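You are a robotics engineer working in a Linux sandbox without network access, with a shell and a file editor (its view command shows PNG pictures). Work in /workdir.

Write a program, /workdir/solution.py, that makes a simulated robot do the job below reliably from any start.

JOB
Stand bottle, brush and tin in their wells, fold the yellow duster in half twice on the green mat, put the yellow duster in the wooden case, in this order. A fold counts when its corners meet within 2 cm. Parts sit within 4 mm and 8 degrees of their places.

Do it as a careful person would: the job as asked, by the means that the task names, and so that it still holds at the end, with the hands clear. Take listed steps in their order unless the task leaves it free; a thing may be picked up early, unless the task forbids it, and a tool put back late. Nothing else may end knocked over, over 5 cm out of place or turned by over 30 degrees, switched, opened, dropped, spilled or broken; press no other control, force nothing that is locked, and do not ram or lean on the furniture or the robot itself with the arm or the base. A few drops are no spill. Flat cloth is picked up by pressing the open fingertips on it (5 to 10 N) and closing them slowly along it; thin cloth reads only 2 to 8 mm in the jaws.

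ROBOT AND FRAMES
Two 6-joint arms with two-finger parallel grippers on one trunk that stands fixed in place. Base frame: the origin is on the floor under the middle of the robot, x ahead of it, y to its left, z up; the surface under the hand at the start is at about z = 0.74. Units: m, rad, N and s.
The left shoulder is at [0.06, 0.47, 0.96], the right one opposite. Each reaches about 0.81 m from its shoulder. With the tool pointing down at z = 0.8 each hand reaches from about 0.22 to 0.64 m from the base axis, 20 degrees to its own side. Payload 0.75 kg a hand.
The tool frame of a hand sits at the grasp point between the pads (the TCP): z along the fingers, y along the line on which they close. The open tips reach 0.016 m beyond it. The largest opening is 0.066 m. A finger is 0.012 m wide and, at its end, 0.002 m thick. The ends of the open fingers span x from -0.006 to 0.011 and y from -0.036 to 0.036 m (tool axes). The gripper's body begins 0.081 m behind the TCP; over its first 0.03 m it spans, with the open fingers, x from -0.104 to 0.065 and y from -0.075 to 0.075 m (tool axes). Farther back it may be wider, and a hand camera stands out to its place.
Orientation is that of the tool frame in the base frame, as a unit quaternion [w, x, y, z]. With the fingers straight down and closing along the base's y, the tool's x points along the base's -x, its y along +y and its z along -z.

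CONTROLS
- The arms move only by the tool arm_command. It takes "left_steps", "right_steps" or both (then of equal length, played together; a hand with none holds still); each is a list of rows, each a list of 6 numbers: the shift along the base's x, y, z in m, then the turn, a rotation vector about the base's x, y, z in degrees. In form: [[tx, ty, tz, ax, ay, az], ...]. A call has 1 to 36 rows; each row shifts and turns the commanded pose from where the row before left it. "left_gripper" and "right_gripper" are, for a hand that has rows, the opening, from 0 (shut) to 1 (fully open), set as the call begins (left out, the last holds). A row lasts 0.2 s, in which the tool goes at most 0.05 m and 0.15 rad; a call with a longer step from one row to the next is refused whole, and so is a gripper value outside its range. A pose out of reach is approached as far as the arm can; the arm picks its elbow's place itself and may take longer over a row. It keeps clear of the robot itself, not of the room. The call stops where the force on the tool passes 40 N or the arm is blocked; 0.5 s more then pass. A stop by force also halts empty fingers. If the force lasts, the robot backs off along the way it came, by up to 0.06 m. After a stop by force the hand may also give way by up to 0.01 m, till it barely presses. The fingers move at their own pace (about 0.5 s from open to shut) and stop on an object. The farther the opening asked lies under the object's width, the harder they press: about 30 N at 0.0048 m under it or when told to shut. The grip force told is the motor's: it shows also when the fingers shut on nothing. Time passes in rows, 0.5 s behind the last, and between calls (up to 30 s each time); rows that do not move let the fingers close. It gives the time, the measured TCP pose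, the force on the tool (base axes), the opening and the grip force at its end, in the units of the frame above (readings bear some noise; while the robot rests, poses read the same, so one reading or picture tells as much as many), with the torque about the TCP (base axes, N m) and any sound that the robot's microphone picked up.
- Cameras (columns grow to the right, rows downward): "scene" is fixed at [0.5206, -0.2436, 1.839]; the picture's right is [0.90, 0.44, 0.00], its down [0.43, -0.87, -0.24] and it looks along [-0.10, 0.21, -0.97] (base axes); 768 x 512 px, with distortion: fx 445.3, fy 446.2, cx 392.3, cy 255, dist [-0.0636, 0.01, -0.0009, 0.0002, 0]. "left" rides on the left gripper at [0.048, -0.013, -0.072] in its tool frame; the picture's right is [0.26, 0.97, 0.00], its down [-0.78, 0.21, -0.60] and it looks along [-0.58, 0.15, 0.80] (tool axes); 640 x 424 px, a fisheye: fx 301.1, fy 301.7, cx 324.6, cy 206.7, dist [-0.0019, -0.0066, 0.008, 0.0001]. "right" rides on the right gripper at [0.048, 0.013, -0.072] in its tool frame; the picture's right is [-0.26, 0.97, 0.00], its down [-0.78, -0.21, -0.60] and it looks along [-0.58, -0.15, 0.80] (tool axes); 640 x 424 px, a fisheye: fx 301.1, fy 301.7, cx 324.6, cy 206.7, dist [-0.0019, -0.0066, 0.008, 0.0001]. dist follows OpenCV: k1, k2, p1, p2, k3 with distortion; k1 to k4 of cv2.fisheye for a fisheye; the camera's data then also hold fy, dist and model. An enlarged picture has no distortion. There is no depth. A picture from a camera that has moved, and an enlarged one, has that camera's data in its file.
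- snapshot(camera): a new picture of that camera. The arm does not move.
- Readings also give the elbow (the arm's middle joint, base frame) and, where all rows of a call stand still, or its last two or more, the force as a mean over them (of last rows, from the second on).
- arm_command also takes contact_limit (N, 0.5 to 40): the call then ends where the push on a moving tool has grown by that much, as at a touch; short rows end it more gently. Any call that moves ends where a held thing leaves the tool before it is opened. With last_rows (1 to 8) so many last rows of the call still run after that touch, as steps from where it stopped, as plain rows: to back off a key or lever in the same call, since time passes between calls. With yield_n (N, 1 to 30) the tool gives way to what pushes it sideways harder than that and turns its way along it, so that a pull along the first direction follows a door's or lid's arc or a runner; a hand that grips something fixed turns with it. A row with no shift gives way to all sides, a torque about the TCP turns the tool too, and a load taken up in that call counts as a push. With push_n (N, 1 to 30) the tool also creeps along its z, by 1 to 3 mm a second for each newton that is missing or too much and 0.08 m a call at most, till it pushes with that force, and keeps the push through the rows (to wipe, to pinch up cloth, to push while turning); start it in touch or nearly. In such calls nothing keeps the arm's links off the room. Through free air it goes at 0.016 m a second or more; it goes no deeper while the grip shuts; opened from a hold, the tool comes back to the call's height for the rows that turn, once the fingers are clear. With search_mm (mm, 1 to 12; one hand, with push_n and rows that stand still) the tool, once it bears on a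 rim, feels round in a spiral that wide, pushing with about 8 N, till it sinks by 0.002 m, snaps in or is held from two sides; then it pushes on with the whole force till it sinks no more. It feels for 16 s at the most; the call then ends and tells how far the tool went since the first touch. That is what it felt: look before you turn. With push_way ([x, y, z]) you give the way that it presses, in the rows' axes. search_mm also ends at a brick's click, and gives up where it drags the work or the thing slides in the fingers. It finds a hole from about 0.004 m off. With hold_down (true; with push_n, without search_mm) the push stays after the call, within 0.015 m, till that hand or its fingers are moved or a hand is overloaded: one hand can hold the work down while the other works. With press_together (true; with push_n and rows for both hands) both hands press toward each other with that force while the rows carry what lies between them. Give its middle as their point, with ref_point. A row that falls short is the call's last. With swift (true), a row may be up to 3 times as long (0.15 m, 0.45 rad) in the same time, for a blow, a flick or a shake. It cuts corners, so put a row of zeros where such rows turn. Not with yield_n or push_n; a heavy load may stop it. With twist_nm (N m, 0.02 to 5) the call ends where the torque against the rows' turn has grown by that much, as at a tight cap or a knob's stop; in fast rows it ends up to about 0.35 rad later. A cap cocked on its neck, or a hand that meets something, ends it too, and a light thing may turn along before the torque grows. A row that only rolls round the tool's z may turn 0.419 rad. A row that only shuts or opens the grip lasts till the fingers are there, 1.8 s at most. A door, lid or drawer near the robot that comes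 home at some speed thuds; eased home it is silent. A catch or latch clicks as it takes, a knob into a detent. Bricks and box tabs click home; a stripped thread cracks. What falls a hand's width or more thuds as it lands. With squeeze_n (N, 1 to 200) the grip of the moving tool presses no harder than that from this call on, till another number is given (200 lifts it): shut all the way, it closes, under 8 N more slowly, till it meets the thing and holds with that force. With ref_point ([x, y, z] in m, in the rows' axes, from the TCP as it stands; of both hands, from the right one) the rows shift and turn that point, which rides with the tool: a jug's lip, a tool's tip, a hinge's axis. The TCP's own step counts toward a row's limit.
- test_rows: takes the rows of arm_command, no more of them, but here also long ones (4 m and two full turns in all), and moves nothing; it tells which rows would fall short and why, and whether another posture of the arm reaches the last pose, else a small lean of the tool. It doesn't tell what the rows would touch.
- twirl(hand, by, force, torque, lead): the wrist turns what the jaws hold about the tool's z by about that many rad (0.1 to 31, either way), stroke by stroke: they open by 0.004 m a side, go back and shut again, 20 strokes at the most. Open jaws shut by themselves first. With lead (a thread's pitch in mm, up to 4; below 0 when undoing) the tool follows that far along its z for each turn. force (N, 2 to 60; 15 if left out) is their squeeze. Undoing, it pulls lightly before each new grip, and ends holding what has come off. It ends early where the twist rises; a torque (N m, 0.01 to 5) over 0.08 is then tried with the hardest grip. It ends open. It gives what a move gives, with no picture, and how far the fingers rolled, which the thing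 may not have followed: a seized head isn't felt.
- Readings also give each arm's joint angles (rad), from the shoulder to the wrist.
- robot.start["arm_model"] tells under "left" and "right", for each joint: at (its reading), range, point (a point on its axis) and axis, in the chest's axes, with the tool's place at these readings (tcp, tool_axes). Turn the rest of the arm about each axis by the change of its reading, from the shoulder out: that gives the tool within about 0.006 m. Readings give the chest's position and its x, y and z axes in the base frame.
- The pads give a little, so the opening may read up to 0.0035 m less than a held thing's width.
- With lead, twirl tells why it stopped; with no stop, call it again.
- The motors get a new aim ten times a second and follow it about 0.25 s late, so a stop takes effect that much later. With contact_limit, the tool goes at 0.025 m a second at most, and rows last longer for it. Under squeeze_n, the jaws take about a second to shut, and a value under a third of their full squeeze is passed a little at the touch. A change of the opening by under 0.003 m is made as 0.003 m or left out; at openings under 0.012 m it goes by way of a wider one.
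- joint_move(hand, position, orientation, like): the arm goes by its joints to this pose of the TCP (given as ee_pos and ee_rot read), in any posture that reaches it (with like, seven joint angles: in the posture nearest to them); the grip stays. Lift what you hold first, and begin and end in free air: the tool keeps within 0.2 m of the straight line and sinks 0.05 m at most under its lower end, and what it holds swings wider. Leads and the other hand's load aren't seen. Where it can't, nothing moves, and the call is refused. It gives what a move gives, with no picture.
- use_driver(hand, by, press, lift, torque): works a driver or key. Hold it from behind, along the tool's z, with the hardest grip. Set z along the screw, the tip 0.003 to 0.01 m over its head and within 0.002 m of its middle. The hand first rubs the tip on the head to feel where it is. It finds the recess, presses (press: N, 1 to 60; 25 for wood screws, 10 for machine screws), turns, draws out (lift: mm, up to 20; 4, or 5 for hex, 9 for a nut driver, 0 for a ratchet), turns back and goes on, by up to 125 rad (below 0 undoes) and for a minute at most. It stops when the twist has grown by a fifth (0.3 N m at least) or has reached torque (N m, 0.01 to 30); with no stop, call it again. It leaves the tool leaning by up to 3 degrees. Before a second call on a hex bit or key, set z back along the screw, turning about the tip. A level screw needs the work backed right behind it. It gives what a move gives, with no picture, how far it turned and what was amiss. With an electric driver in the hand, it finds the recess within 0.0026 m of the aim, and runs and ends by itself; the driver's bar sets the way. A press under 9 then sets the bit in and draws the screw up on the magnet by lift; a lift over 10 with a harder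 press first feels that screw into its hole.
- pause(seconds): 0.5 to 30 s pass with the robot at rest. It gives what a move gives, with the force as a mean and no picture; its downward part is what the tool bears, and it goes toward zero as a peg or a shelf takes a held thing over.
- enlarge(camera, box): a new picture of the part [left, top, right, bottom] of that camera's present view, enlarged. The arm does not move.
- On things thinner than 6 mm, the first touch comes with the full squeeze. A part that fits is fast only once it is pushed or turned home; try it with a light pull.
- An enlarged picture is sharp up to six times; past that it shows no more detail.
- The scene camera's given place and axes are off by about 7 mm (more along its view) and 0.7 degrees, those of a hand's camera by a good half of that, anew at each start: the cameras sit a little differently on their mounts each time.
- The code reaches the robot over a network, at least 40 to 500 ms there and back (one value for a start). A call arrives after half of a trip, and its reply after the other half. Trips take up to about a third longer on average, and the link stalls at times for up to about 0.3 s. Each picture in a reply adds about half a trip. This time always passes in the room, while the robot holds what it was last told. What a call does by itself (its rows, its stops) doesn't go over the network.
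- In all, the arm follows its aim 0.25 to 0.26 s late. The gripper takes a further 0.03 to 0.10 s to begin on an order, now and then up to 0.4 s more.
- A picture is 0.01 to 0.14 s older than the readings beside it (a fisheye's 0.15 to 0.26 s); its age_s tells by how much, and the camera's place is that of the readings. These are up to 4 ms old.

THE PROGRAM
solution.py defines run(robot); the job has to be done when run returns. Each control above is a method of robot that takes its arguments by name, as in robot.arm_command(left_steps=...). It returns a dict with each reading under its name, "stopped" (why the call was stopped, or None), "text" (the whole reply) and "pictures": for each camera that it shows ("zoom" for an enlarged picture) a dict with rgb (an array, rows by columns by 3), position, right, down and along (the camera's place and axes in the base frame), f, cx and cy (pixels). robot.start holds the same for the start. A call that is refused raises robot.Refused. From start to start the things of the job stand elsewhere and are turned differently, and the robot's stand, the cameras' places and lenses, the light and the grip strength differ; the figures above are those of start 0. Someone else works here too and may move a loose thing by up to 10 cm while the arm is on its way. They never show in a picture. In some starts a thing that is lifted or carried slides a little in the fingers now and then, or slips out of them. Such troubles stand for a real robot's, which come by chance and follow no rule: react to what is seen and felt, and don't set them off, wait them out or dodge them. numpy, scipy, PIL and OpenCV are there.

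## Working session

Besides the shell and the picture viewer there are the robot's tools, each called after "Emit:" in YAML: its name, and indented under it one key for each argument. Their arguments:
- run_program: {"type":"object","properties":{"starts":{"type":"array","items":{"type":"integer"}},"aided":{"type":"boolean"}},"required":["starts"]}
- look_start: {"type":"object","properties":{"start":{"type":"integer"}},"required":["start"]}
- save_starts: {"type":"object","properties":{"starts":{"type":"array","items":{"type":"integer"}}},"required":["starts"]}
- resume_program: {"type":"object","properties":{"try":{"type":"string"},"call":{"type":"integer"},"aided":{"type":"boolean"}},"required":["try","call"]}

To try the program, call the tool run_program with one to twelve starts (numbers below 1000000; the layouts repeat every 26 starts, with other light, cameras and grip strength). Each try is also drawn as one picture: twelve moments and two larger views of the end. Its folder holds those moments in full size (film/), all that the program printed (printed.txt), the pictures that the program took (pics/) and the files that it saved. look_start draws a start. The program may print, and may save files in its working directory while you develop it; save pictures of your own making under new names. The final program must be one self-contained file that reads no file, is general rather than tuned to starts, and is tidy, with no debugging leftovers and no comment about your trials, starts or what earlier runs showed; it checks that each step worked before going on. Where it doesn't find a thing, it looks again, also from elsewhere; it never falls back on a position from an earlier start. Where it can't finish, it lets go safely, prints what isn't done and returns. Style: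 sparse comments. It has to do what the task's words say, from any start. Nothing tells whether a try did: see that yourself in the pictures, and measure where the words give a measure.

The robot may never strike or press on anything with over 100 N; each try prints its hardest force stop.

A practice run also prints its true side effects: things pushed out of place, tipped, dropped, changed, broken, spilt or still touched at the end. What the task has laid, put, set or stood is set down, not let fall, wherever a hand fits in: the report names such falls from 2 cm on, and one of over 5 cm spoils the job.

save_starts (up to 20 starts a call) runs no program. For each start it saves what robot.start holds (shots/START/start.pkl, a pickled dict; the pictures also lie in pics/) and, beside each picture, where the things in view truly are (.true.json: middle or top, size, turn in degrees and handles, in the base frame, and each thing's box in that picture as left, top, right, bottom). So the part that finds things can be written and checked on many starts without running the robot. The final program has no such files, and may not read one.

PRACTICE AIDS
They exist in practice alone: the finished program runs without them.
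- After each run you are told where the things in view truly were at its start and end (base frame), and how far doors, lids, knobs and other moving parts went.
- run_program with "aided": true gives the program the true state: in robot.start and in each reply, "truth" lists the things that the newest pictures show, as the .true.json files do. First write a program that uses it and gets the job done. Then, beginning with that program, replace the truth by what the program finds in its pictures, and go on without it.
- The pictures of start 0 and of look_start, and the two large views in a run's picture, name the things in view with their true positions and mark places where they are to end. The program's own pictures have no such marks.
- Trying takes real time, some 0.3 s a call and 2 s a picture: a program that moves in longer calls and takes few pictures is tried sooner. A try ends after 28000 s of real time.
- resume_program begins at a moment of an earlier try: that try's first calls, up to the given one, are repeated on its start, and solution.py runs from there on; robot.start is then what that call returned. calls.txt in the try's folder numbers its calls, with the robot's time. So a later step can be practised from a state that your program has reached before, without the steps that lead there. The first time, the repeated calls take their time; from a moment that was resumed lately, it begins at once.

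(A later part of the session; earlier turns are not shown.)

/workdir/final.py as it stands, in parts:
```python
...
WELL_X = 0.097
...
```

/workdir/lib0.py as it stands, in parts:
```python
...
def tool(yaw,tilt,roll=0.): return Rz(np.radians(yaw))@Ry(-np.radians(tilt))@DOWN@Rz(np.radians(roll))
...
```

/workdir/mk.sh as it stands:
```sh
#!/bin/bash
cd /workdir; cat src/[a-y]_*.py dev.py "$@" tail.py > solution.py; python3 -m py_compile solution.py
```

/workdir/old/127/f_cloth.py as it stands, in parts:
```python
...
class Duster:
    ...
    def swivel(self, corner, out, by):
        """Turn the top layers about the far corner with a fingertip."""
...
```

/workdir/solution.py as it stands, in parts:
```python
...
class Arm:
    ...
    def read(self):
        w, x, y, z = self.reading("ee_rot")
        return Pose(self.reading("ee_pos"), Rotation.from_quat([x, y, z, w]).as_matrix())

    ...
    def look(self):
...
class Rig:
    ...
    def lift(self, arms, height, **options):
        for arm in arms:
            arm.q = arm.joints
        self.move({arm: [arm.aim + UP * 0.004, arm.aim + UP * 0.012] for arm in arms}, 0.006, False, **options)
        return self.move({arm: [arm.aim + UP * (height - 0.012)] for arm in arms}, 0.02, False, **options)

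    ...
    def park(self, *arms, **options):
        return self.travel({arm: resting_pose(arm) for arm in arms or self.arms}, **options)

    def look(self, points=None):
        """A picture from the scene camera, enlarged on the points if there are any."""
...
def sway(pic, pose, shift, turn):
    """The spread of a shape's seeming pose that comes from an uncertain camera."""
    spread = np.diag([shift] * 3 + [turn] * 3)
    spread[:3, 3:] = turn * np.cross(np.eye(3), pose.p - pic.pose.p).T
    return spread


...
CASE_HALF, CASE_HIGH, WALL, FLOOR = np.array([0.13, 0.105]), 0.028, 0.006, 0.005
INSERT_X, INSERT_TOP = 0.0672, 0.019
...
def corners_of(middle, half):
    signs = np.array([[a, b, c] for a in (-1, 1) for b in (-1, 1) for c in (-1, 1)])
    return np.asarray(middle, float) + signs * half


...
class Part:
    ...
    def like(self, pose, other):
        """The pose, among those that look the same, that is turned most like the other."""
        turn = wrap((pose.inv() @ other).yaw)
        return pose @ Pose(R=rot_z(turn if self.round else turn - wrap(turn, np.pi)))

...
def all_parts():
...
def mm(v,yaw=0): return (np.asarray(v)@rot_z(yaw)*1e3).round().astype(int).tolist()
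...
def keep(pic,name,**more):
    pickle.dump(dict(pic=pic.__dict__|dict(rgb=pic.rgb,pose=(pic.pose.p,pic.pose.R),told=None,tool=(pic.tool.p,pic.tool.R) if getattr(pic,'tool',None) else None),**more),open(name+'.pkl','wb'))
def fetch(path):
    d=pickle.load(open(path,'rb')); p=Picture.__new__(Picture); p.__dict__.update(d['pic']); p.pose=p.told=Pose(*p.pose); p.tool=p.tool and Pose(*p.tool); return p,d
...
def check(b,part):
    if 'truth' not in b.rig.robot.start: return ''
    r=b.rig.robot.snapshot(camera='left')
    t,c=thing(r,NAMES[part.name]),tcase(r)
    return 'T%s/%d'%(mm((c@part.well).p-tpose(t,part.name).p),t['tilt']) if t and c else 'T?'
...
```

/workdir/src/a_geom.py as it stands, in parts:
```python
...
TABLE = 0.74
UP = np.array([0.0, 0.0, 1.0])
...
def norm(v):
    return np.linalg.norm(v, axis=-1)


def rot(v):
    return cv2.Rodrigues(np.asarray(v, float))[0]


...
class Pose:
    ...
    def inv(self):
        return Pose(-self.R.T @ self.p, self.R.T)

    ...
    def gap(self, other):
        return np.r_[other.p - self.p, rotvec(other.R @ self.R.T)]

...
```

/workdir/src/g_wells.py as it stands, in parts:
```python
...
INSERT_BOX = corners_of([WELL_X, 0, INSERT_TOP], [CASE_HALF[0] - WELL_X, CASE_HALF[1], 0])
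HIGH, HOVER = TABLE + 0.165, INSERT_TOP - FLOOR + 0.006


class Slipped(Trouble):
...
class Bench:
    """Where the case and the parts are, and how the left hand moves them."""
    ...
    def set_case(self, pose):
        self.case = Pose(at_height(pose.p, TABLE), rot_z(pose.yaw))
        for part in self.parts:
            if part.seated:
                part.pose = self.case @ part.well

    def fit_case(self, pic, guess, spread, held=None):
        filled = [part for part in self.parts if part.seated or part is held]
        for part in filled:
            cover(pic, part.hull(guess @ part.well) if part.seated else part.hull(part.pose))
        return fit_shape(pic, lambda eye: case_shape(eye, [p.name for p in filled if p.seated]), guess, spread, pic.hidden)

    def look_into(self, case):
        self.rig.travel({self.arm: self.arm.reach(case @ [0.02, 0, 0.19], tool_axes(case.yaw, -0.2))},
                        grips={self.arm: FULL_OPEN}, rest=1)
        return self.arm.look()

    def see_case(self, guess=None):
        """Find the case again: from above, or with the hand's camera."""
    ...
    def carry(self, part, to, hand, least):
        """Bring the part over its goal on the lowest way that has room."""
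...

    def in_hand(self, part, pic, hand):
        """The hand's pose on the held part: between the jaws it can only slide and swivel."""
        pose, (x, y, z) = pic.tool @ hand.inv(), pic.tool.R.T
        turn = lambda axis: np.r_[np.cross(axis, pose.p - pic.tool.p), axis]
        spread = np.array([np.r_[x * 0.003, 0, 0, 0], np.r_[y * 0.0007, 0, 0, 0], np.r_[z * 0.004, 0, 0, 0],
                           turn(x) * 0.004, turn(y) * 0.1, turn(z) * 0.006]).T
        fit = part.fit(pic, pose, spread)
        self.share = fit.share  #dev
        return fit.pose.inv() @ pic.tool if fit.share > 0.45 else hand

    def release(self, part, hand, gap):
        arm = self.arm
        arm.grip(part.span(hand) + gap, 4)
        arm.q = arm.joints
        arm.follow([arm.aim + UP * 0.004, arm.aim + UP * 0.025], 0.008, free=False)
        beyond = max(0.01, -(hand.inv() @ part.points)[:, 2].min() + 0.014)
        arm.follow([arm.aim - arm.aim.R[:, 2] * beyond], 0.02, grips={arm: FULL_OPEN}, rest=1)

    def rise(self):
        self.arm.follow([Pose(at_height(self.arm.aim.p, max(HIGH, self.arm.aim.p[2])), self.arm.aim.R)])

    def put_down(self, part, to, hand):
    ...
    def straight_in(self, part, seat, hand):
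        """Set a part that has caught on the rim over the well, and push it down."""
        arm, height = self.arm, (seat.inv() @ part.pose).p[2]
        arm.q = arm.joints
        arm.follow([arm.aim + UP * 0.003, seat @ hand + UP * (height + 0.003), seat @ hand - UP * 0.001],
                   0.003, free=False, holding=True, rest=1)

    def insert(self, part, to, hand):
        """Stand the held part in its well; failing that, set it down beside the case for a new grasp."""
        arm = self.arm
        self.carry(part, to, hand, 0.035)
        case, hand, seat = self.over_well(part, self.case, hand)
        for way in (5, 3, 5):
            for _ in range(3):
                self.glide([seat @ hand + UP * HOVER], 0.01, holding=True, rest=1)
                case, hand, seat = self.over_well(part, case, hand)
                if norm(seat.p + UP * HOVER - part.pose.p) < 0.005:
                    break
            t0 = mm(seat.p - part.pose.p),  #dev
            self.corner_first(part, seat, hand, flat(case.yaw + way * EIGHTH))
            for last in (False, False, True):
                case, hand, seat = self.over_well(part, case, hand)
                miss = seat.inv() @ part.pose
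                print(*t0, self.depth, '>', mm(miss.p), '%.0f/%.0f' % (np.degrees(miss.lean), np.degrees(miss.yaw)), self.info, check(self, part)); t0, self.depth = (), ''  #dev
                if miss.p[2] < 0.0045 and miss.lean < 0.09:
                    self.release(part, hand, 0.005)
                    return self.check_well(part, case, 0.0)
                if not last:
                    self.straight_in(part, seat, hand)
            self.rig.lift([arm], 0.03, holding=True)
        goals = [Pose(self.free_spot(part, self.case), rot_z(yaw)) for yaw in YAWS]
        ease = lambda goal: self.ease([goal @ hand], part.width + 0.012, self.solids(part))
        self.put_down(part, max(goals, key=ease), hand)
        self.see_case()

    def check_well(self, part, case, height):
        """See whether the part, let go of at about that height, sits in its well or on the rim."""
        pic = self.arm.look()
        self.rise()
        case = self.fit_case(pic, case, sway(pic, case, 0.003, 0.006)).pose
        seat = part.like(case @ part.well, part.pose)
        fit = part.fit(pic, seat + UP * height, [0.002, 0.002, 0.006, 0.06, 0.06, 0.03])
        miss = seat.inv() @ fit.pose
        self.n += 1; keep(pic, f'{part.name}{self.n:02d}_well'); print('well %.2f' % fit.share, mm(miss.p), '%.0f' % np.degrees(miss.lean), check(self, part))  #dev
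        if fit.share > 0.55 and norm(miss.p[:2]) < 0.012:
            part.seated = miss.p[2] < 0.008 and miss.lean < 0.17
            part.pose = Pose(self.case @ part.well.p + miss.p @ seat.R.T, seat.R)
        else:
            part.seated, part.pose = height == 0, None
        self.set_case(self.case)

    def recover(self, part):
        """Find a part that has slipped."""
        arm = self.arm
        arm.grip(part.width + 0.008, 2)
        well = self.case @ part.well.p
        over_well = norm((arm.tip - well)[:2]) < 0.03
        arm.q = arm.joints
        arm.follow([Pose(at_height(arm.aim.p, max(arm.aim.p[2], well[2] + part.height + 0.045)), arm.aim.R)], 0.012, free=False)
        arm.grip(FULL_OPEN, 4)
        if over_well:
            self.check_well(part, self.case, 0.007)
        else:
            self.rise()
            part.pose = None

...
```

```bash
cd /workdir; mkdir -p old/149; cp src/*.py old/149/; python3 - <<'E'
p='src/g_wells.py'; s=open(p).read()
a=s.index("    def in_hand("); b=s.index("    def release(")
s=s[:a]+'''    def in_hand(self, part, pic, hand):
        """The hand's pose on the held part: between the jaws it can only slide and swivel."""
        x, y, z = pic.tool.R.T

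        def fit_near(along, out, swivel, wide):
            pose = Pose(pic.tool.p + x * along + z * out, rot(y * swivel) @ pic.tool.R) @ hand.inv()
            turn = lambda axis: np.r_[np.cross(axis, pose.p - pic.tool.p), axis]
            spread = np.array([np.r_[x * 0.003 * wide, 0, 0, 0], np.r_[y * 0.0007, 0, 0, 0], np.r_[z * 0.004 * wide, 0, 0, 0],
                               turn(x) * 0.004, turn(y) * 0.1 * wide, turn(z) * 0.006]).T
            return part.fit(pic, pose, spread)

        fit = fit_near(0, 0, 0, 1)
        if fit.share < 0.68:
            other = max((fit_near(*slip, 1.5) for slip in SLIPS), key=lambda fit: fit.share)
            if other.share > max(fit.share + 0.12, 0.6):
                print('WIDE %.2f %.2f' % (fit.share, other.share), mm((hand.inv() @ other.pose.inv() @ pic.tool).p))  #dev
                fit = other
        self.share = fit.share  #dev
        return fit.pose.inv() @ pic.tool if fit.share > 0.45 else hand

'''+s[b:]
s=s.replace('''HIGH, HOVER = TABLE + 0.165, INSERT_TOP - FLOOR + 0.006
''','''HIGH, HOVER = TABLE + 0.165, INSERT_TOP - FLOOR + 0.006
SLIPS = [(0, 0.013, 0), (0.014, 0.006, 0), (-0.014, 0.006, 0)] + [(x, 0.005, a) for x in (-0.01, 0.01) for a in (-0.35, 0.35)]
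''')
s=s.replace('''        arm = self.arm
        self.carry(part, to, hand, 0.035)
''','''        arm, taken = self.arm, hand
        self.carry(part, to, hand, 0.035)
''')
s=s.replace('''                if not last:
                    self.straight_in(part, seat, hand)
            self.rig.lift([arm], 0.03, holding=True)
''','''                swivelled = norm(taken.gap(hand)[3:]) > 0.4
                if last or swivelled:
                    break
                self.straight_in(part, seat, hand)
            self.rig.lift([arm], 0.03, holding=True)
            if swivelled:
                break
''')
a=s.index("    def check_well("); b=s.index("    def recover(")
s=s[:a]+'''    def check_well(self, part, case, height):
        """See whether the part, let go of at about that height, sits in its well or on the rim."""
        pic = self.arm.look()
        self.rise()
        for least, doubt in ((0.55, 1), (0.45, 2), (0.35, 1)):
            seen = self.fit_case(pic, case, sway(pic, case, 0.003, 0.006) * doubt).pose
            seat = part.like(seen @ part.well, part.pose)
            fit = part.fit(pic, seat + UP * height, [0.002, 0.002, 0.006, 0.06, 0.06, 0.03])
            miss = seat.inv() @ fit.pose
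            self.n += 1; keep(pic, f'{part.name}{self.n:02d}_well'); print('well %.2f' % fit.share, mm(miss.p), '%.0f' % np.degrees(miss.lean), check(self, part))  #dev
            if fit.share > least and norm(miss.p[:2]) < 0.012:
                part.seated = miss.p[2] < 0.008 and miss.lean < 0.17
                part.pose = Pose(self.case @ part.well.p + miss.p @ seat.R.T, seat.R)
                break
            if doubt == 2:
                self.rig.park()
                pic, case = self.rig.look(self.case @ corners_of([0, 0, 0.03], [0.15, 0.125, 0.03])), self.case
            elif least > 0.5:
                pic, case = self.look_into(self.case), self.case
        else:
            part.seated, part.pose = False, None
        self.set_case(self.case)

'''+s[b:]
open(p,'w').write(s)
E
./mk.sh; grep -n "def gap" -A6 src/a_geom.py
cat > ih.py <<'E'
import sys,glob,time
from multiprocessing import Pool
exec(open('solution.py').read().split('_run=run')[0])
cv2.setNumThreads(1)
parts={p.name:p for p in all_parts()}
class B: pass
def go(f):
    global print
    pic,d=fetch(f); part=parts[f.split('/')[-1][:-11]]
    out=[]
    print=lambda *a: out.append(' '.join(map(str,a)))
    b=B(); Bench.in_hand(b,part,pic,Pose(*d['hand']))
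    return f[5:]+' '+out[0] if out else ''
fs=sorted(glob.glob('runs/14[89]_*/*_over.pkl'))
with Pool(2) as p: builtins.print('\n'.join(x for x in p.map(go,fs) if x), len(fs))
E
time OMP_NUM_THREADS=1 OPENBLAS_NUM_THREADS=1 timeout 70 python3 ih.py
```

```text
85:    def gap(self, other):
86-        return np.r_[other.p - self.p, rotvec(other.R @ self.R.T)]
87-
88-    def toward(self, other, t):
89-        return self.nudged(self.gap(other) * t)
90-
91-    @property
149_start260/brush11_over.pkl WIDE 0.45 0.63 [-14, -1, -4]
149_start260/brush12_over.pkl WIDE 0.55 0.94 [-18, 0, -2]
149_start260/brush13_over.pkl WIDE 0.49 0.68 [-21, -1, -9]
149_start260/brush15_over.pkl WIDE 0.43 0.83 [-22, 0, -6]
149_start260/brush16_over.pkl WIDE 0.46 0.74 [-22, 0, -6]
149_start260/brush17_over.pkl WIDE 0.51 0.63 [14, 0, -3]
149_start260/brush18_over.pkl WIDE 0.15 0.68 [20, 1, -15]
149_start260/brush19_over.pkl WIDE 0.35 0.75 [15, 0, -4]
149_start260/brush20_over.pkl WIDE 0.33 0.72 [13, 0, -1]
149_start260/brush21_over.pkl WIDE 0.27 0.71 [13, 0, -4]
149_start260/brush22_over.pkl WIDE 0.34 0.72 [13, 0, -4]
149_start260/brush23_over.pkl WIDE 0.36 0.75 [14, 0, -2]
149_start260/brush24_over.pkl WIDE 0.34 0.75 [14, 0, -5]
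149_start260/brush25_over.pkl WIDE 0.40 0.69 [11, 0, -1]
149_start260/brush26_over.pkl WIDE 0.30 0.62 [10, 0, -5]
149_start260/brush27_over.pkl WIDE 0.21 0.69 [11, 0, -3]
149_start260/brush28_over.pkl WIDE 0.41 0.68 [11, 0, -1]
149_start266/bottle12_over.pkl WIDE 0.19 0.69 [4, -2, 3]
149_start274/bottle07_over.pkl WIDE 0.50 0.72 [-2, -1, -21]
149_start274/bottle08_over.pkl WIDE 0.48 0.71 [9, -1, -21]
149_start274/bottle09_over.pkl WIDE 0.32 0.76 [11, -1, -19]
149_start274/bottle10_over.pkl WIDE 0.33 0.79 [12, -1, -18]
149_start274/bottle11_over.pkl WIDE 0.22 0.74 [12, 0, -16]
149_start274/bottle12_over.pkl WIDE 0.20 0.68 [12, -1, -16]
149_start274/bottle13_over.pkl WIDE 0.21 0.69 [12, 0, -16]
149_start274/bottle14_over.pkl WIDE 0.20 0.64 [13, 0, -16] 176
real	0m35.286s
user	1m4.409s
sys	0m2.878s
```

```bash
cd /workdir; python3 - <<'E'
p='src/g_wells.py'; s=open(p).read()
a=s.index("    def check_well("); b=s.index("    def recover(")
s=s[:a]+'''    def well_views(self, case):
        """Ever wider views of the wells, each with the case as it shows there and the least match to trust."""
        pic = self.arm.look()
        self.rise()
        yield pic, self.fit_case(pic, case, sway(pic, case, 0.003, 0.006)).pose, 0.55
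        pic = self.look_into(self.case)
        yield pic, self.fit_case(pic, self.case, sway(pic, self.case, 0.006, 0.012)).pose, 0.45
        self.see_case()
        self.rig.park()
        yield self.rig.look(self.case @ corners_of([WELL_X, 0, 0.04], [0.06, 0.125, 0.04])), self.case, 0.35

    def check_well(self, part, case, height):
        """See whether the part, let go of at about that height, sits in its well or on the rim."""
        held, part.pose = part.pose, None
        for pic, case, least in self.well_views(case):
            seat = part.like(case @ part.well, held)
            fit = part.fit(pic, seat + UP * height, [0.002, 0.002, 0.006, 0.06, 0.06, 0.03])
            miss = seat.inv() @ fit.pose
            self.n += 1; keep(pic, f'{part.name}{self.n:02d}_well'); print('well %.2f' % fit.share, mm(miss.p), '%.0f' % np.degrees(miss.lean), check(self, part))  #dev
            if fit.share > least and norm(miss.p[:2]) < 0.012:
                part.seated = miss.p[2] < 0.008 and miss.lean < 0.17
                part.pose = Pose(self.case @ part.well.p + miss.p @ seat.R.T, seat.R)
                return self.set_case(self.case)

'''+s[b:]
open(p,'w').write(s)
E
./mk.sh; grep -n "class Duster" src/f_cloth.py; sed -n '/def stacked_tips/,$p' src/f_cloth.py | sed '/#dev$/d'
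```

```text
159:class Duster:
def stacked_tips(pic, corner):
    """The top layer's tip and the two outermost tips of the stack, in the frame of its open corner, or None."""
    grid = np.mgrid[-190:90, -190:90, 0:1][..., 0].transpose(1, 2, 0) * 0.0005
    pixels = pic.project(corner @ grid)
    red, warm, light = tones(sample(pic.rgb, pixels)).transpose(2, 0, 1)
    seen = pic.holds(pixels) & (sample(pic.hidden, pixels) == 0) & (light > 2.8)
    if seen.mean() < 0.4:
        return None
    yellow = cv2.GaussianBlur(warm - red.clip(0), (0, 0), 1)
    low, high = np.percentile(yellow[seen], [25, 85])
    cloth = largest(opened(seen & (yellow > (low + high) / 2), 3))
    cloth = ndimage.binary_fill_holes(cloth | seen & (grid.sum(2) < -0.08) & (grid[..., :2].max(2) < -0.015))
    inner = ~grown(~cloth, 7)
    if high - low < 0.15 or inner.mean() < 0.1:
        return None

    def blurred(across, along):
        sums = [cv2.GaussianBlur(np.float32(image * inner), (0, 0), across, sigmaY=along) for image in (light, 1)]
        return sums[0] / (sums[1] + 1e-6)

    lines = np.maximum(abs(blurred(1.5, 5) - blurred(3.5, 5)), abs(blurred(5, 1.5) - blurred(5, 3.5)))
    lines = inner & (lines > max(3.5 * np.median(lines[inner]), 0.0031))
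    _, labels, boxes, _ = cv2.connectedComponentsWithStats(lines.astype(np.uint8))
    marks = seen & ~cloth | lines & (boxes[:, 2:4].max(1) >= 22)[labels]
    wedge = cv2.fillPoly(np.zeros((111, 111), np.float32), [np.int32([[110, 110], [0, 85], [85, 0]])], 1)
    top = cloth & (cv2.filter2D(np.float32(marks), -1, wedge, anchor=(110, 110), borderType=cv2.BORDER_CONSTANT) < 10)
    sharp = cloth & ~grown(~seen, 21) & (cv2.GaussianBlur(np.float32(cloth), (0, 0), 4) < 0.45)
    if not (top.any() and sharp.any()):
        return None
    return np.array([grid[mask][(grid[mask] @ flat(way)).argmax()] for mask, way in ((top, 0.95), (sharp, 0.2), (sharp, 1.37))])


class Duster:
    DEPTH, SLACK = 0.022, 0.02
    HEM, YAW = np.array([0.402, 0.103, TABLE]), -0.95

    def __init__(self, rig):
        self.rig, self.depth, self.width = rig, {}, None
        self.top, self.spread = np.zeros(3), np.inf

    def overview(self, middle, half):
        self.rig.park()
        return Outline(self.rig.look(corners_of(middle, [half, half, 0])), middle, half)

    def find(self):
        """The heading and the corners of the open duster."""
        for i, pic in enumerate(self.rig.lookouts(self.rig.right)):
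            try:
                outline = Outline(pic, np.array([0.55, -0.15, TABLE]), 0.45)
                outline = outline if i else self.overview(outline.points.mean(0), 0.24)
            except Trouble:
                continue
            yaw, corners = outline.box(0)
            sides = norm(corners - np.roll(corners, 1, 0))
            if sides.min() > 0.2 and outline.area > 0.85 * sides[0] * sides[1]:
                return yaw, corners
        raise Trouble("the duster is not seen lying open")

    def outline(self, arm, near, half=0.12, on_mat=True):
        try:
            return Outline(arm.look(), near, half, on_mat)
        except Trouble:
            return None

    def find_corner(self, arm, near, out, reach=0.035, tucked=False, on_mat=True):
        outline = self.outline(arm, near, on_mat=on_mat)
        return outline and outline.corner(near, out, reach, tucked)

    def drag(self, corner, out, by):
        """Draw the open duster along with the fingertips pressed on a corner."""
        rig, arm = self.rig, self.rig.right
        pose = arm.reach(corner - out * 0.04 + UP * 0.001, tool_axes(heading(out) - np.pi / 2))
        rig.travel({arm: pose + UP * 0.06}, grips={arm: 0})
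        rig.land({arm: pose}, {arm: 0.0015})
        rig.nudge({arm: out * by}, int(by / 0.006) + 1)
        rig.lift([arm], 0.06)

    def scoop(self, goals):
        """Press the open fingers on the mat on both sides of a corner, and close them on it."""
        rig = self.rig
        rig.land(goals, {rig.left: 0.004, rig.right: 0.0028}, {arm: FULL_OPEN for arm in goals})
        for _ in range(4):
            widths = {arm: arm.width for arm in goals}
            rig.nudge({arm: np.zeros(3) for arm in goals}, 7, 0, grips={arm: 0 for arm in goals}, squeeze_n=30)
            if all(arm.width < 0.003 or width - arm.width < 0.001 for arm, width in widths.items()):
                break
        for arm in goals:
            arm.resync()

    def around(self, arm, corner, inward, tilt, depth=DEPTH):
        pose = astride(arm, corner + flat(inward) * depth, inward, tilt)
        if pose is None:
            raise Trouble("a corner of the duster is out of reach")
        return pose

    def holding(self, arm, corner, yaw, back=0.0):
        """The pose of a hand that holds its corner of the hem, with the duster lying toward yaw."""
        inward = yaw - arm.sign * EIGHTH
        return arm.reach(corner + flat(inward) * self.depth[arm], tool_axes(inward, 0.14 - back))

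    def hem_ends(self, middle, yaw, width):
        return {arm: middle + flat(yaw + np.pi / 2) * arm.sign * width / 2 for arm in self.rig.arms}

    def carry_hem(self, route, step=0.03, back=0.0, **options):
        routes = {arm: [self.holding(arm, self.hem_ends(middle, yaw, self.width - self.SLACK)[arm], yaw, back)
                        for middle, yaw in route] for arm in self.rig.arms}
        if self.rig.move(routes, step, holding=True, **options) or min(arm.width for arm in routes) < 0.0003:
            raise Trouble("the duster slipped out of a hand")

    def take_hem(self, corners, yaw):
        rig = self.rig
        corners = dict(zip(rig.arms, corners))
        self.depth = {arm: self.DEPTH for arm in corners}
        rig.travel({arm: self.holding(arm, k, yaw) + UP * 0.045 for arm, k in corners.items()},
                   grips={arm: FULL_OPEN for arm in corners}, rest=1)
        todo, self.width = rig.arms, None
        for leeway in (0.0095, 0.013, 0.02):
            for arm in todo:
                out = -flat(yaw - arm.sign * EIGHTH)
                for _ in range(3):
                    seen = self.find_corner(arm, corners[arm], out, 0.07, on_mat=False)
                    if seen is not None:
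                        break
                    arm.follow([arm.reach(arm.tip + (UP + out) * 0.015, arm.aim.R)], rest=1)
                else:
                    raise Trouble("a corner of the duster is not where it was seen")
                corners[arm] = seen
            self.width = self.width or norm(corners[rig.left] - corners[rig.right])
            self.scoop({arm: self.around(arm, corners[arm], yaw - arm.sign * EIGHTH, 0.14) for arm in todo})
            offsets = {arm: (arm.tip - k) @ rot_z(yaw - arm.sign * EIGHTH) for arm, k in corners.items()}
            todo = [arm for arm in todo if not 0.0005 < arm.width < 0.008 or abs(offsets[arm][1]) > leeway]
            if not todo:
                self.depth = {arm: offset[0] for arm, offset in offsets.items()}
                return corners[rig.left], corners[rig.right]
            rig.lift(todo, 0.045, grips={arm: FULL_OPEN for arm in todo}, rest=1)
        raise Trouble("the duster's corners could not be picked up")

    def lower_corners(self, middle, yaw):
        """The corners of the half that lies on the mat, if it lies smooth."""
        rig = self.rig
        self.carry_hem([(middle + flat(yaw) * 0.05 + UP * 0.07, yaw)], 0.015, back=0.3, rest=1)
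        outline = self.outline(rig.right, middle, 0.22)
        line = outline and outline.hem(yaw + np.pi)
        if line:
            yaw = line[0] - np.pi
            middle = middle + flat(yaw) * ((line[1] - middle) @ flat(yaw))
        below = {}
        for ahead, aside in [(0.028, 0), (0.022, -0.015), (0.022, 0.015), (0.045, 0)]:
            self.carry_hem([(middle + rot_z(yaw) @ [ahead, aside, 0.05], yaw)], 0.015, back=0.3, rest=1)
            for arm, near in self.hem_ends(middle, yaw, self.width).items():
                if below.get(arm) is None:
                    below[arm] = self.find_corner(arm, near, -flat(yaw - arm.sign * EIGHTH), 0.06, True)
            if all(k is not None for k in below.values()):
                width = norm(below[rig.left] - below[rig.right])
                return below if -0.03 < width - self.width < 0.012 else None
        return None

    def first_fold(self, corners, yaw):
        """Hang the duster from its near corners, lay its lower half down, and bring the held corners back over it."""
        rig = self.rig
        drop = norm(corners[2:].mean(0) - corners[:2].mean(0)) - 1.5 * self.DEPTH
        a, b = self.take_hem(corners[:2], yaw)
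        middle = (a + b) / 2
        hem, u, hang = self.HEM, flat(self.YAW), UP * (drop + 0.035)
        self.carry_hem([(middle + UP * 0.025, yaw)], 0.008, free=False)
        self.carry_hem([(middle + drop * (0.25 * flat(yaw) + 0.6 * UP), yaw),
                        ((middle + hem) / 2 + drop * 0.15 * flat(yaw) + hang, (yaw + self.YAW) / 2)])
        for _ in range(4):
            self.carry_hem([(hem - u * 0.08 + hang, self.YAW)], rest=5)
            route = [(-0.06, drop + 0.005), (-0.03, drop - 0.012), (0.01, drop - 0.022), (0.09, drop - 0.05),
                     (0.135, 0.11), (0.135, 0.09)]
            self.carry_hem([(hem + u * ahead + UP * high, self.YAW) for ahead, high in route], 0.02)
            below = self.lower_corners(hem + u * 0.04, self.YAW)
            if below:
                break
            self.carry_hem([(hem + u * 0.08 + UP * 0.12, self.YAW), (hem + u * 0.06 + hang, self.YAW)])
        else:
            raise Trouble("the duster would not lie smooth")
        middle, across = (below[rig.left] + below[rig.right]) / 2, unit(below[rig.left] - below[rig.right])
        yaw = heading(across) - np.pi / 2
        goals = {rig.left: below[rig.left] - across * 0.001 + flat(yaw) * 0.002,
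                 rig.right: below[rig.right] - across * 0.006 - flat(yaw) * 0.001}
        self.carry_hem([(middle + flat(yaw) * 0.01 + UP * 0.035, yaw), (middle + UP * 0.018, yaw)], 0.012)
        rig.settle({arm: self.holding(arm, k + UP * 0.014, yaw) for arm, k in goals.items()})
        rig.move({arm: [self.holding(arm, k + UP * 0.006, yaw)] for arm, k in goals.items()}, 0.006)
        rig.play({arm: [arm.q] * 4 for arm in goals}, grips={arm: 0.034 for arm in goals})
        rig.move({arm: [arm.aim - flat(yaw - arm.sign * EIGHTH) * 0.004 + UP * 0.02, arm.aim + UP * 0.06] for arm in goals},
                 0.01, False)
        rig.play({arm: [arm.q] * 3 for arm in goals}, grips={arm: FULL_OPEN for arm in goals})
        return middle + flat(yaw) * drop / 4, yaw

    def peel_route(self, arm, start, pivot, end, s, v, tilt, n=12):
        """The held corner swings about the pivot on a circle that leans toward the spine, turning over as it goes."""
        first, last = Pose(start, arm.aim.R), Pose(start, tool_axes(heading(s - v), -tilt))
        side = v * np.cos(0.58) + UP * np.sin(0.58)
        angles = [np.arctan2((p - pivot) @ v, (pivot - p) @ s) for p in (start, end)]

        def circle(t):
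            angle = np.interp(t, [0, 1], angles)
            return pivot + 0.107 * (side * np.sin(angle) - s * np.cos(angle))

        route = []
        for t in np.linspace(0, 1, n + 1)[1:]:
            point = circle(t) + (start - circle(0)) * max(0, 1 - 3 * t) + (end - circle(1)) * max(0, 3 * t - 2)
            point = point + s * 0.025 * np.sin(min(2 * t, 1) * np.pi)
            route.append(clear_of_table(arm.reach(point, first.toward(last, min(1, 1.15 * t)).R)))
        return route

    def take_layers(self, arm, corner, inward):
        """Lift both layers at a corner of the folded duster. Returns where the corner lay."""
        rig = self.rig
        for attempt in range(4):
            rig.travel({arm: arm.reach(corner + inward * 0.018, tool_axes(heading(inward), 0.2)) + UP * 0.05},
                       grips={arm: FULL_OPEN}, rest=1)
            corner = self.find_corner(arm, corner, -inward)
            if corner is None:
                raise Trouble("a corner of the duster is not where it was seen")
            pose = self.around(arm, corner, heading(inward), 0.75 - 0.15 * attempt, 0.019)
            arm.follow([pose + UP * 0.04])
            self.scoop({arm: pose})
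            arm.follow([pose + UP * 0.012], 0.008, free=False)
            arm.follow([pose + inward * 0.005 + UP * 0.03], 0.008, rest=1)
            outline = self.outline(arm, corner)
            if arm.width > 0.0005 and (outline is None or outline.covered(corner + inward * 0.014, 0.008) < 0.5):
                return corner
            arm.follow([pose + inward * 0.008 + UP * 0.006], 0.008)
            arm.grip(0.02, 4)
            arm.follow([arm.aim + UP * 0.02, arm.aim + UP * 0.05], 0.01)
        raise Trouble("the two layers of the duster could not be picked up together")

    def from_above(self, near, *ways):
        try:
            outline = Outline(self.rig.look(corners_of(near, [0.1, 0.1, 0])), near, 0.1)
        except Trouble:
            return None
        return outline.square(near, ways, (0.015, 0.07))[0]

    def second_fold(self, corner, target):
        rig, arm = self.rig, self.rig.left
        s = unit(target - corner)
        v = np.cross(s, UP)
        rig.travel({arm: arm.reach(target + (v - s) * 0.03 + UP * 0.08, tool_axes(heading(v - s), 0.1))},
                   grips={arm: FULL_OPEN}, rest=1)
        outline = self.outline(arm, target, 0.14)
        seen = outline and outline.square(target, (-s, v))[0]
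        target = target if seen is None else seen
        rig.travel({arm: arm.reach(corner + unit(s + v) * 0.018, tool_axes(heading(s + v), 0.2)) + UP * 0.05})
        before = self.from_above(target, -s, v)
        corner = self.take_layers(arm, corner, unit(s + v))
        after = self.from_above(target, -s, v)
        shift = v * -0.006 - s * 0.012 if before is None or after is None else after - before
        target = target + shift
        s = unit(target - corner)
        v = np.cross(s, UP)
        out = unit(s - v)
        route = self.peel_route(arm, corner + unit(s + v) * 0.02 + UP * 0.012, (corner + target) / 2,
                                target - s * 0.055 + v * 0.038 + UP * 0.035, s, v, 0.8)
        end = target - s * (0.0128 - 1.13 * shift @ s) + v * (0.0215 - 1.7 * shift @ s) + UP * 0.03
        arm.follow(route, 0.015)
        arm.follow([clear_of_table(on_tips(end, route[-1].R), 0.006)], 0.005, rest=1)
        if arm.width < 0.0003:
            raise Trouble("the duster slipped out of the hand")
        at = arm.aim
        arm.grip(0.024, 6)
        arm.follow([at + out * 0.03 + UP * 0.003, at + out * 0.045 + UP * 0.025, at + out * 0.05 + UP * 0.07], 0.008)
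        self.stroke(target + v * 0.004 - out * 0.055 + UP * 0.004, out, np.linspace(0.013, 0.064, 7), 0.09)
        self.pat(arm, target + v * 0.004, out)
        self.square_up(Pose(target + UP * 0.004, rot_z(heading(s))), on_mat=True)
        return target + (v - s) * 0.065, heading(s)

    def stroke(self, pin, way, openings, lean, swing=0.0):
        """One fingertip pins the layers while the other, which stands toward way, slides over them and swings round it."""
        rig, arm = self.rig, self.rig.left
        pose = self.clamp(pin, -way, openings[0], -lean)
        rig.travel({arm: pose + UP * 0.06}, grips={arm: openings[0]})
        rig.land({arm: pose}, {arm: 0.002})
        pin = arm.tip - way * arm.width / 2
        for opening, wider in zip(openings[1:], np.diff(openings)):
            ahead = np.clip((pin - arm.tip) @ way + opening / 2, *sorted([0, 1.2 * wider]))
            turn = swing / (len(openings) - 1)
            shift = way * ahead + (np.cross(UP, way) * turn * opening + UP * lean * wider) / 2
            self.press_on(np.r_[shift, UP * turn], opening, 1, int(wider < 0))
            way = rot_z(turn) @ way
        rig.lift([arm], 0.06)

    def press_on(self, gap, opening, n, rest):
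        """Shift the pressing hand and set its fingers, going on where the cloth slides out from between them."""
        rig, arm = self.rig, self.rig.left
        aim = arm.command.nudged(gap)
        if "left the tool" in (rig.nudge({arm: gap}, n, rest, grips={arm: opening}) or ""):
            rig.nudge({arm: arm.command.gap(aim)})

    def pat(self, arm, corner, out):
        """Press the turned-up tips down."""
        axes = tool_axes(heading(-out))
        self.rig.travel({arm: arm.reach(corner - out * 0.03 + UP * 0.07, axes)}, grips={arm: 0})
        for inside in (0.028, 0.014):
            pose = arm.reach(corner - out * inside, axes)
            arm.follow([pose + UP * 0.03, pose - UP * 0.001], 0.008, rest=1)
            arm.follow([pose + UP * 0.03], 0.01, free=False)
        arm.follow([arm.aim + UP * 0.05])

    def folded(self, middle, yaw, size):
        """The outline, its heading and its corners, where the duster has about the size that the fold should leave."""
        outline = self.overview(middle, max(size) / 2 + 0.07)
        yaw, corners = outline.box(yaw)
        seen = np.ptp(outline.points @ rot_z(yaw), axis=0)[:2]
        if np.abs(seen - size).max() > 0.055:
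            raise Trouble("a fold of the duster did not hold")
        return outline, yaw, corners

    def fold(self):
        """Fold the duster twice. Returns the middle of the last fold's edge, and the way from there across the duster."""
        rig = self.rig
        for attempts_left in range(4, -1, -1):
            yaw, corners = self.find()
            short = norm((corners[0] - SHOULDER[rig.left.side])[:2]) - 0.65
            if short > 0.012 and attempts_left:
                self.drag(corners[0], unit(corners[0] - corners[2]), short + 0.01)
                continue
            size = np.ptp(corners @ rot_z(yaw), axis=0)[:2] / [2, 1]
            try:
                _, yaw, corners = self.folded(*self.first_fold(corners, yaw), size)
                break
            except Trouble as trouble:
                if not attempts_left:
                    raise trouble
                rig.let_go()
        outline, yaw, corners = self.folded(*self.second_fold(corners[1], corners[0]), size[::-1] / [2, 1])
        edge = (corners[0] + corners[1]) / 2
        return edge - flat(yaw) * (outline.edge(edge, -flat(yaw), 0.02) or 0), flat(yaw)

    def clamp(self, point, inward, width=0.0, lean=0.17):
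        """The left hand's pose across an edge, with its inner fingertip at the point."""
        R = rot(np.cross(inward, UP) * lean)
        return self.rig.left.reach(point - R @ inward * width / 2, R @ tool_axes(heading(inward) + np.pi / 2))

    def take_stack(self, edge, inward, deep):
        """The inner fingertip stays on the layers while the outer one sweeps their folded edge up against it."""
        rig, arm = self.rig, self.rig.left
        roll = wrap(heading(inward) - heading(edge - inward * 0.04 - SHOULDER[arm.side])) + np.pi / 2
        inward = rot_z(-max(0, roll - 2.72)) @ inward
        for depth in (deep, deep + 0.003, deep - 0.003):
            width = depth + 0.013
            rig.travel({arm: self.clamp(edge + inward * 0.01 + UP * 0.05, inward, width)}, grips={arm: width}, rest=1)
            outline = self.outline(arm, edge)
            edge = edge - inward * ((outline and outline.edge(edge, -inward, 0.02)) or 0)
            point = edge + inward * depth
            openings = [*np.linspace(width, 0.008, int(width / 0.006) + 1), 0.0]
            poses = [self.clamp(point + UP * 0.005, inward, w, 0.005 / max(w, 0.014)) for w in openings]
            rig.land({arm: poses[0]}, {arm: 0.0025})
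            for opening, before, pose in zip(openings[1:], poses, poses[1:]):
                gap = before.gap(pose)
                ahead = (point - arm.tip) @ inward - max(opening, 0.004) / 2 + 0.001
                gap[:3] += inward * (np.clip(ahead, 0, 0.008) - gap[:3] @ inward)
                self.press_on(gap, opening, 2, 1)
            rig.nudge({arm: np.zeros(3)}, 2, 0)
            arm.resync()
            if arm.width > 0.0012:
                return point, heading(inward)
            rig.lift([arm], 0.05, grips={arm: width})
        raise Trouble("the folded duster could not be picked up")

    def stow(self, edge, inward, case):
        """Draw the duster by its folded edge over the wall into the case.

        A deep grip and a slanted crossing of the wall both draw the top layers back, so they suit a long top.
        """
        arm = self.rig.left
        depth = 0.022 + np.clip(self.top @ flat(EIGHTH) - 0.005, 0, 0.008)
        trail = np.clip(0.2 + 12 * self.top[1], 0, 0.28)
        aside = 0.06 * np.tan(trail)
        start, yaw = self.take_stack(edge + np.cross(inward, UP) * aside, inward, depth)
        end, way = case @ [0.055 * trail - 0.046, 0.062 + 0.018 * trail, 0], flat(case.yaw + np.pi / 2)
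        behind = start + flat(heading(inward) + trail) * 0.08
        skew, route = yaw - heading(inward) - trail, []
        guides = np.array([start, start + (start - behind) * 1.2, end - way * 0.36, end - way * 0.23])
        for t in np.linspace(0, 1, 25)[1:]:
            route.append(([(1 - t) ** 3, 3 * t * (1 - t) ** 2, 3 * t * t * (1 - t), t ** 3] @ guides, 0.012))
        profile = [0, 0.018, 0.05, 0.16, 0.19, 0.225], [0.016, 0.036, 0.058, 0.058, 0.046, 0.012]
        route += [(end - way * back, np.interp(back, *profile)) for back in np.arange(0.22, -0.001, -0.01)]
        poses = []
        for point, high in route:
            behind = point + unit(behind - point) * 0.08
            poses.append(self.clamp(point + UP * high, flat(heading(behind - point) + skew), 0, 0.25))
        arm.follow(poses[:4], 0.015, free=False, holding=True)
        arm.follow(poses[4:], 0.015, holding=True, rest=1)
        if arm.width < 0.0005:
            raise Trouble("the folded duster slipped out of the hand")
        arm.grip(0.018, 5)
        arm.follow([arm.aim + UP * 0.02, arm.aim + UP * 0.09], 0.01)
        laid = Pose(end, rot_z(heading(-way) - trail))
        self.square_up(laid + laid.R @ [0.151 - depth, 0.066 + aside, FLOOR + 0.004], on_mat=False)

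    def see_tips(self, corner):
        rig, arm = self.rig, self.rig.left
        rig.travel({arm: arm.reach(corner @ [-0.03, -0.03, 0.06], tool_axes(corner.yaw - 3 * EIGHTH, -0.25))},
                   grips={arm: FULL_OPEN}, rest=1)
        pic = arm.look()
        tips = stacked_tips(pic, corner)
        return tips

    def draw(self, corner, top, lower, axis, short):
        """Pin the layers that stick out along an axis, and swing the upper ones over them."""
        out, along = np.eye(3)[axis], np.eye(3)[1 - axis]
        pin = along * np.minimum(top - 0.023, lower - 0.016) + out * (0.4 * top + 0.6 * lower) - UP * 0.003
        by = np.clip(1.2 * short[axis] - 0.8 * max(0, short[1 - axis] - 0.002), 0.012, 0.026)
        swing = by * (6, -3)[axis] * np.clip(0.6 + 70 * (top - lower) @ along, -0.5, 1.2)
        self.stroke(corner @ pin, corner.R @ unit(0.3 * along - out),
                    np.linspace(0.056, 0.056 - by, int(by / 0.005) + 2), 0.04, swing)

    def square_up(self, corner, on_mat):
        """Draw the top layers toward the tip that sticks out most, until the tips are seen to meet."""
        self.spread = np.inf
        for draws in range(5):
            tips = self.see_tips(corner)
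            if tips is None:
                continue
            # A wrinkle can pass for the edge of a short top layer, so on the mat the outline has to confirm it.
            if on_mat and tips[0][0] < -0.016 and tips[0][1] > tips[2][1] - 0.008:
                tips[0] = tips[2]
            self.top, self.spread = tips[0], norm(tips[:, None] - tips).max()
            short = (tips[1:] - self.top).diagonal()
            axis = short.argmax()
            if self.spread < 0.0145 + 0.002 * on_mat + 0.001 * draws or short[axis] < 0.007 or draws == 4:
                break
            self.draw(corner, self.top, tips[1 + axis], axis, short)


def duster_in(case, pic):
    """The duster's points in the case's frame, if it lies inside the walls."""
    view = TopView(pic, case.p - 0.2, case.p + 0.2, TABLE + FLOOR + 0.004, 0.001)
    red, warm, _ = sample(tones(cv2.GaussianBlur(pic.rgb, (0, 0), 1)), view.pixels).transpose(2, 0, 1)
    points = case.inv() @ view.points
    yellow = opened(view.seen & (sample(pic.hidden, view.pixels) == 0) & (warm > 1.2 * red + 0.1) & (red > 0), 3)
    cloth = points[largest(yellow & (points[..., 0] < INSERT_X))]
    if len(cloth) < 4000:
        return None
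    low, high = np.percentile(cloth[:, :2], [1, 99], axis=0)
    if (high - low).min() < 0.06 or (np.maximum(-low, high) > CASE_HALF + 0.01).any():
        return None
    return cloth
```

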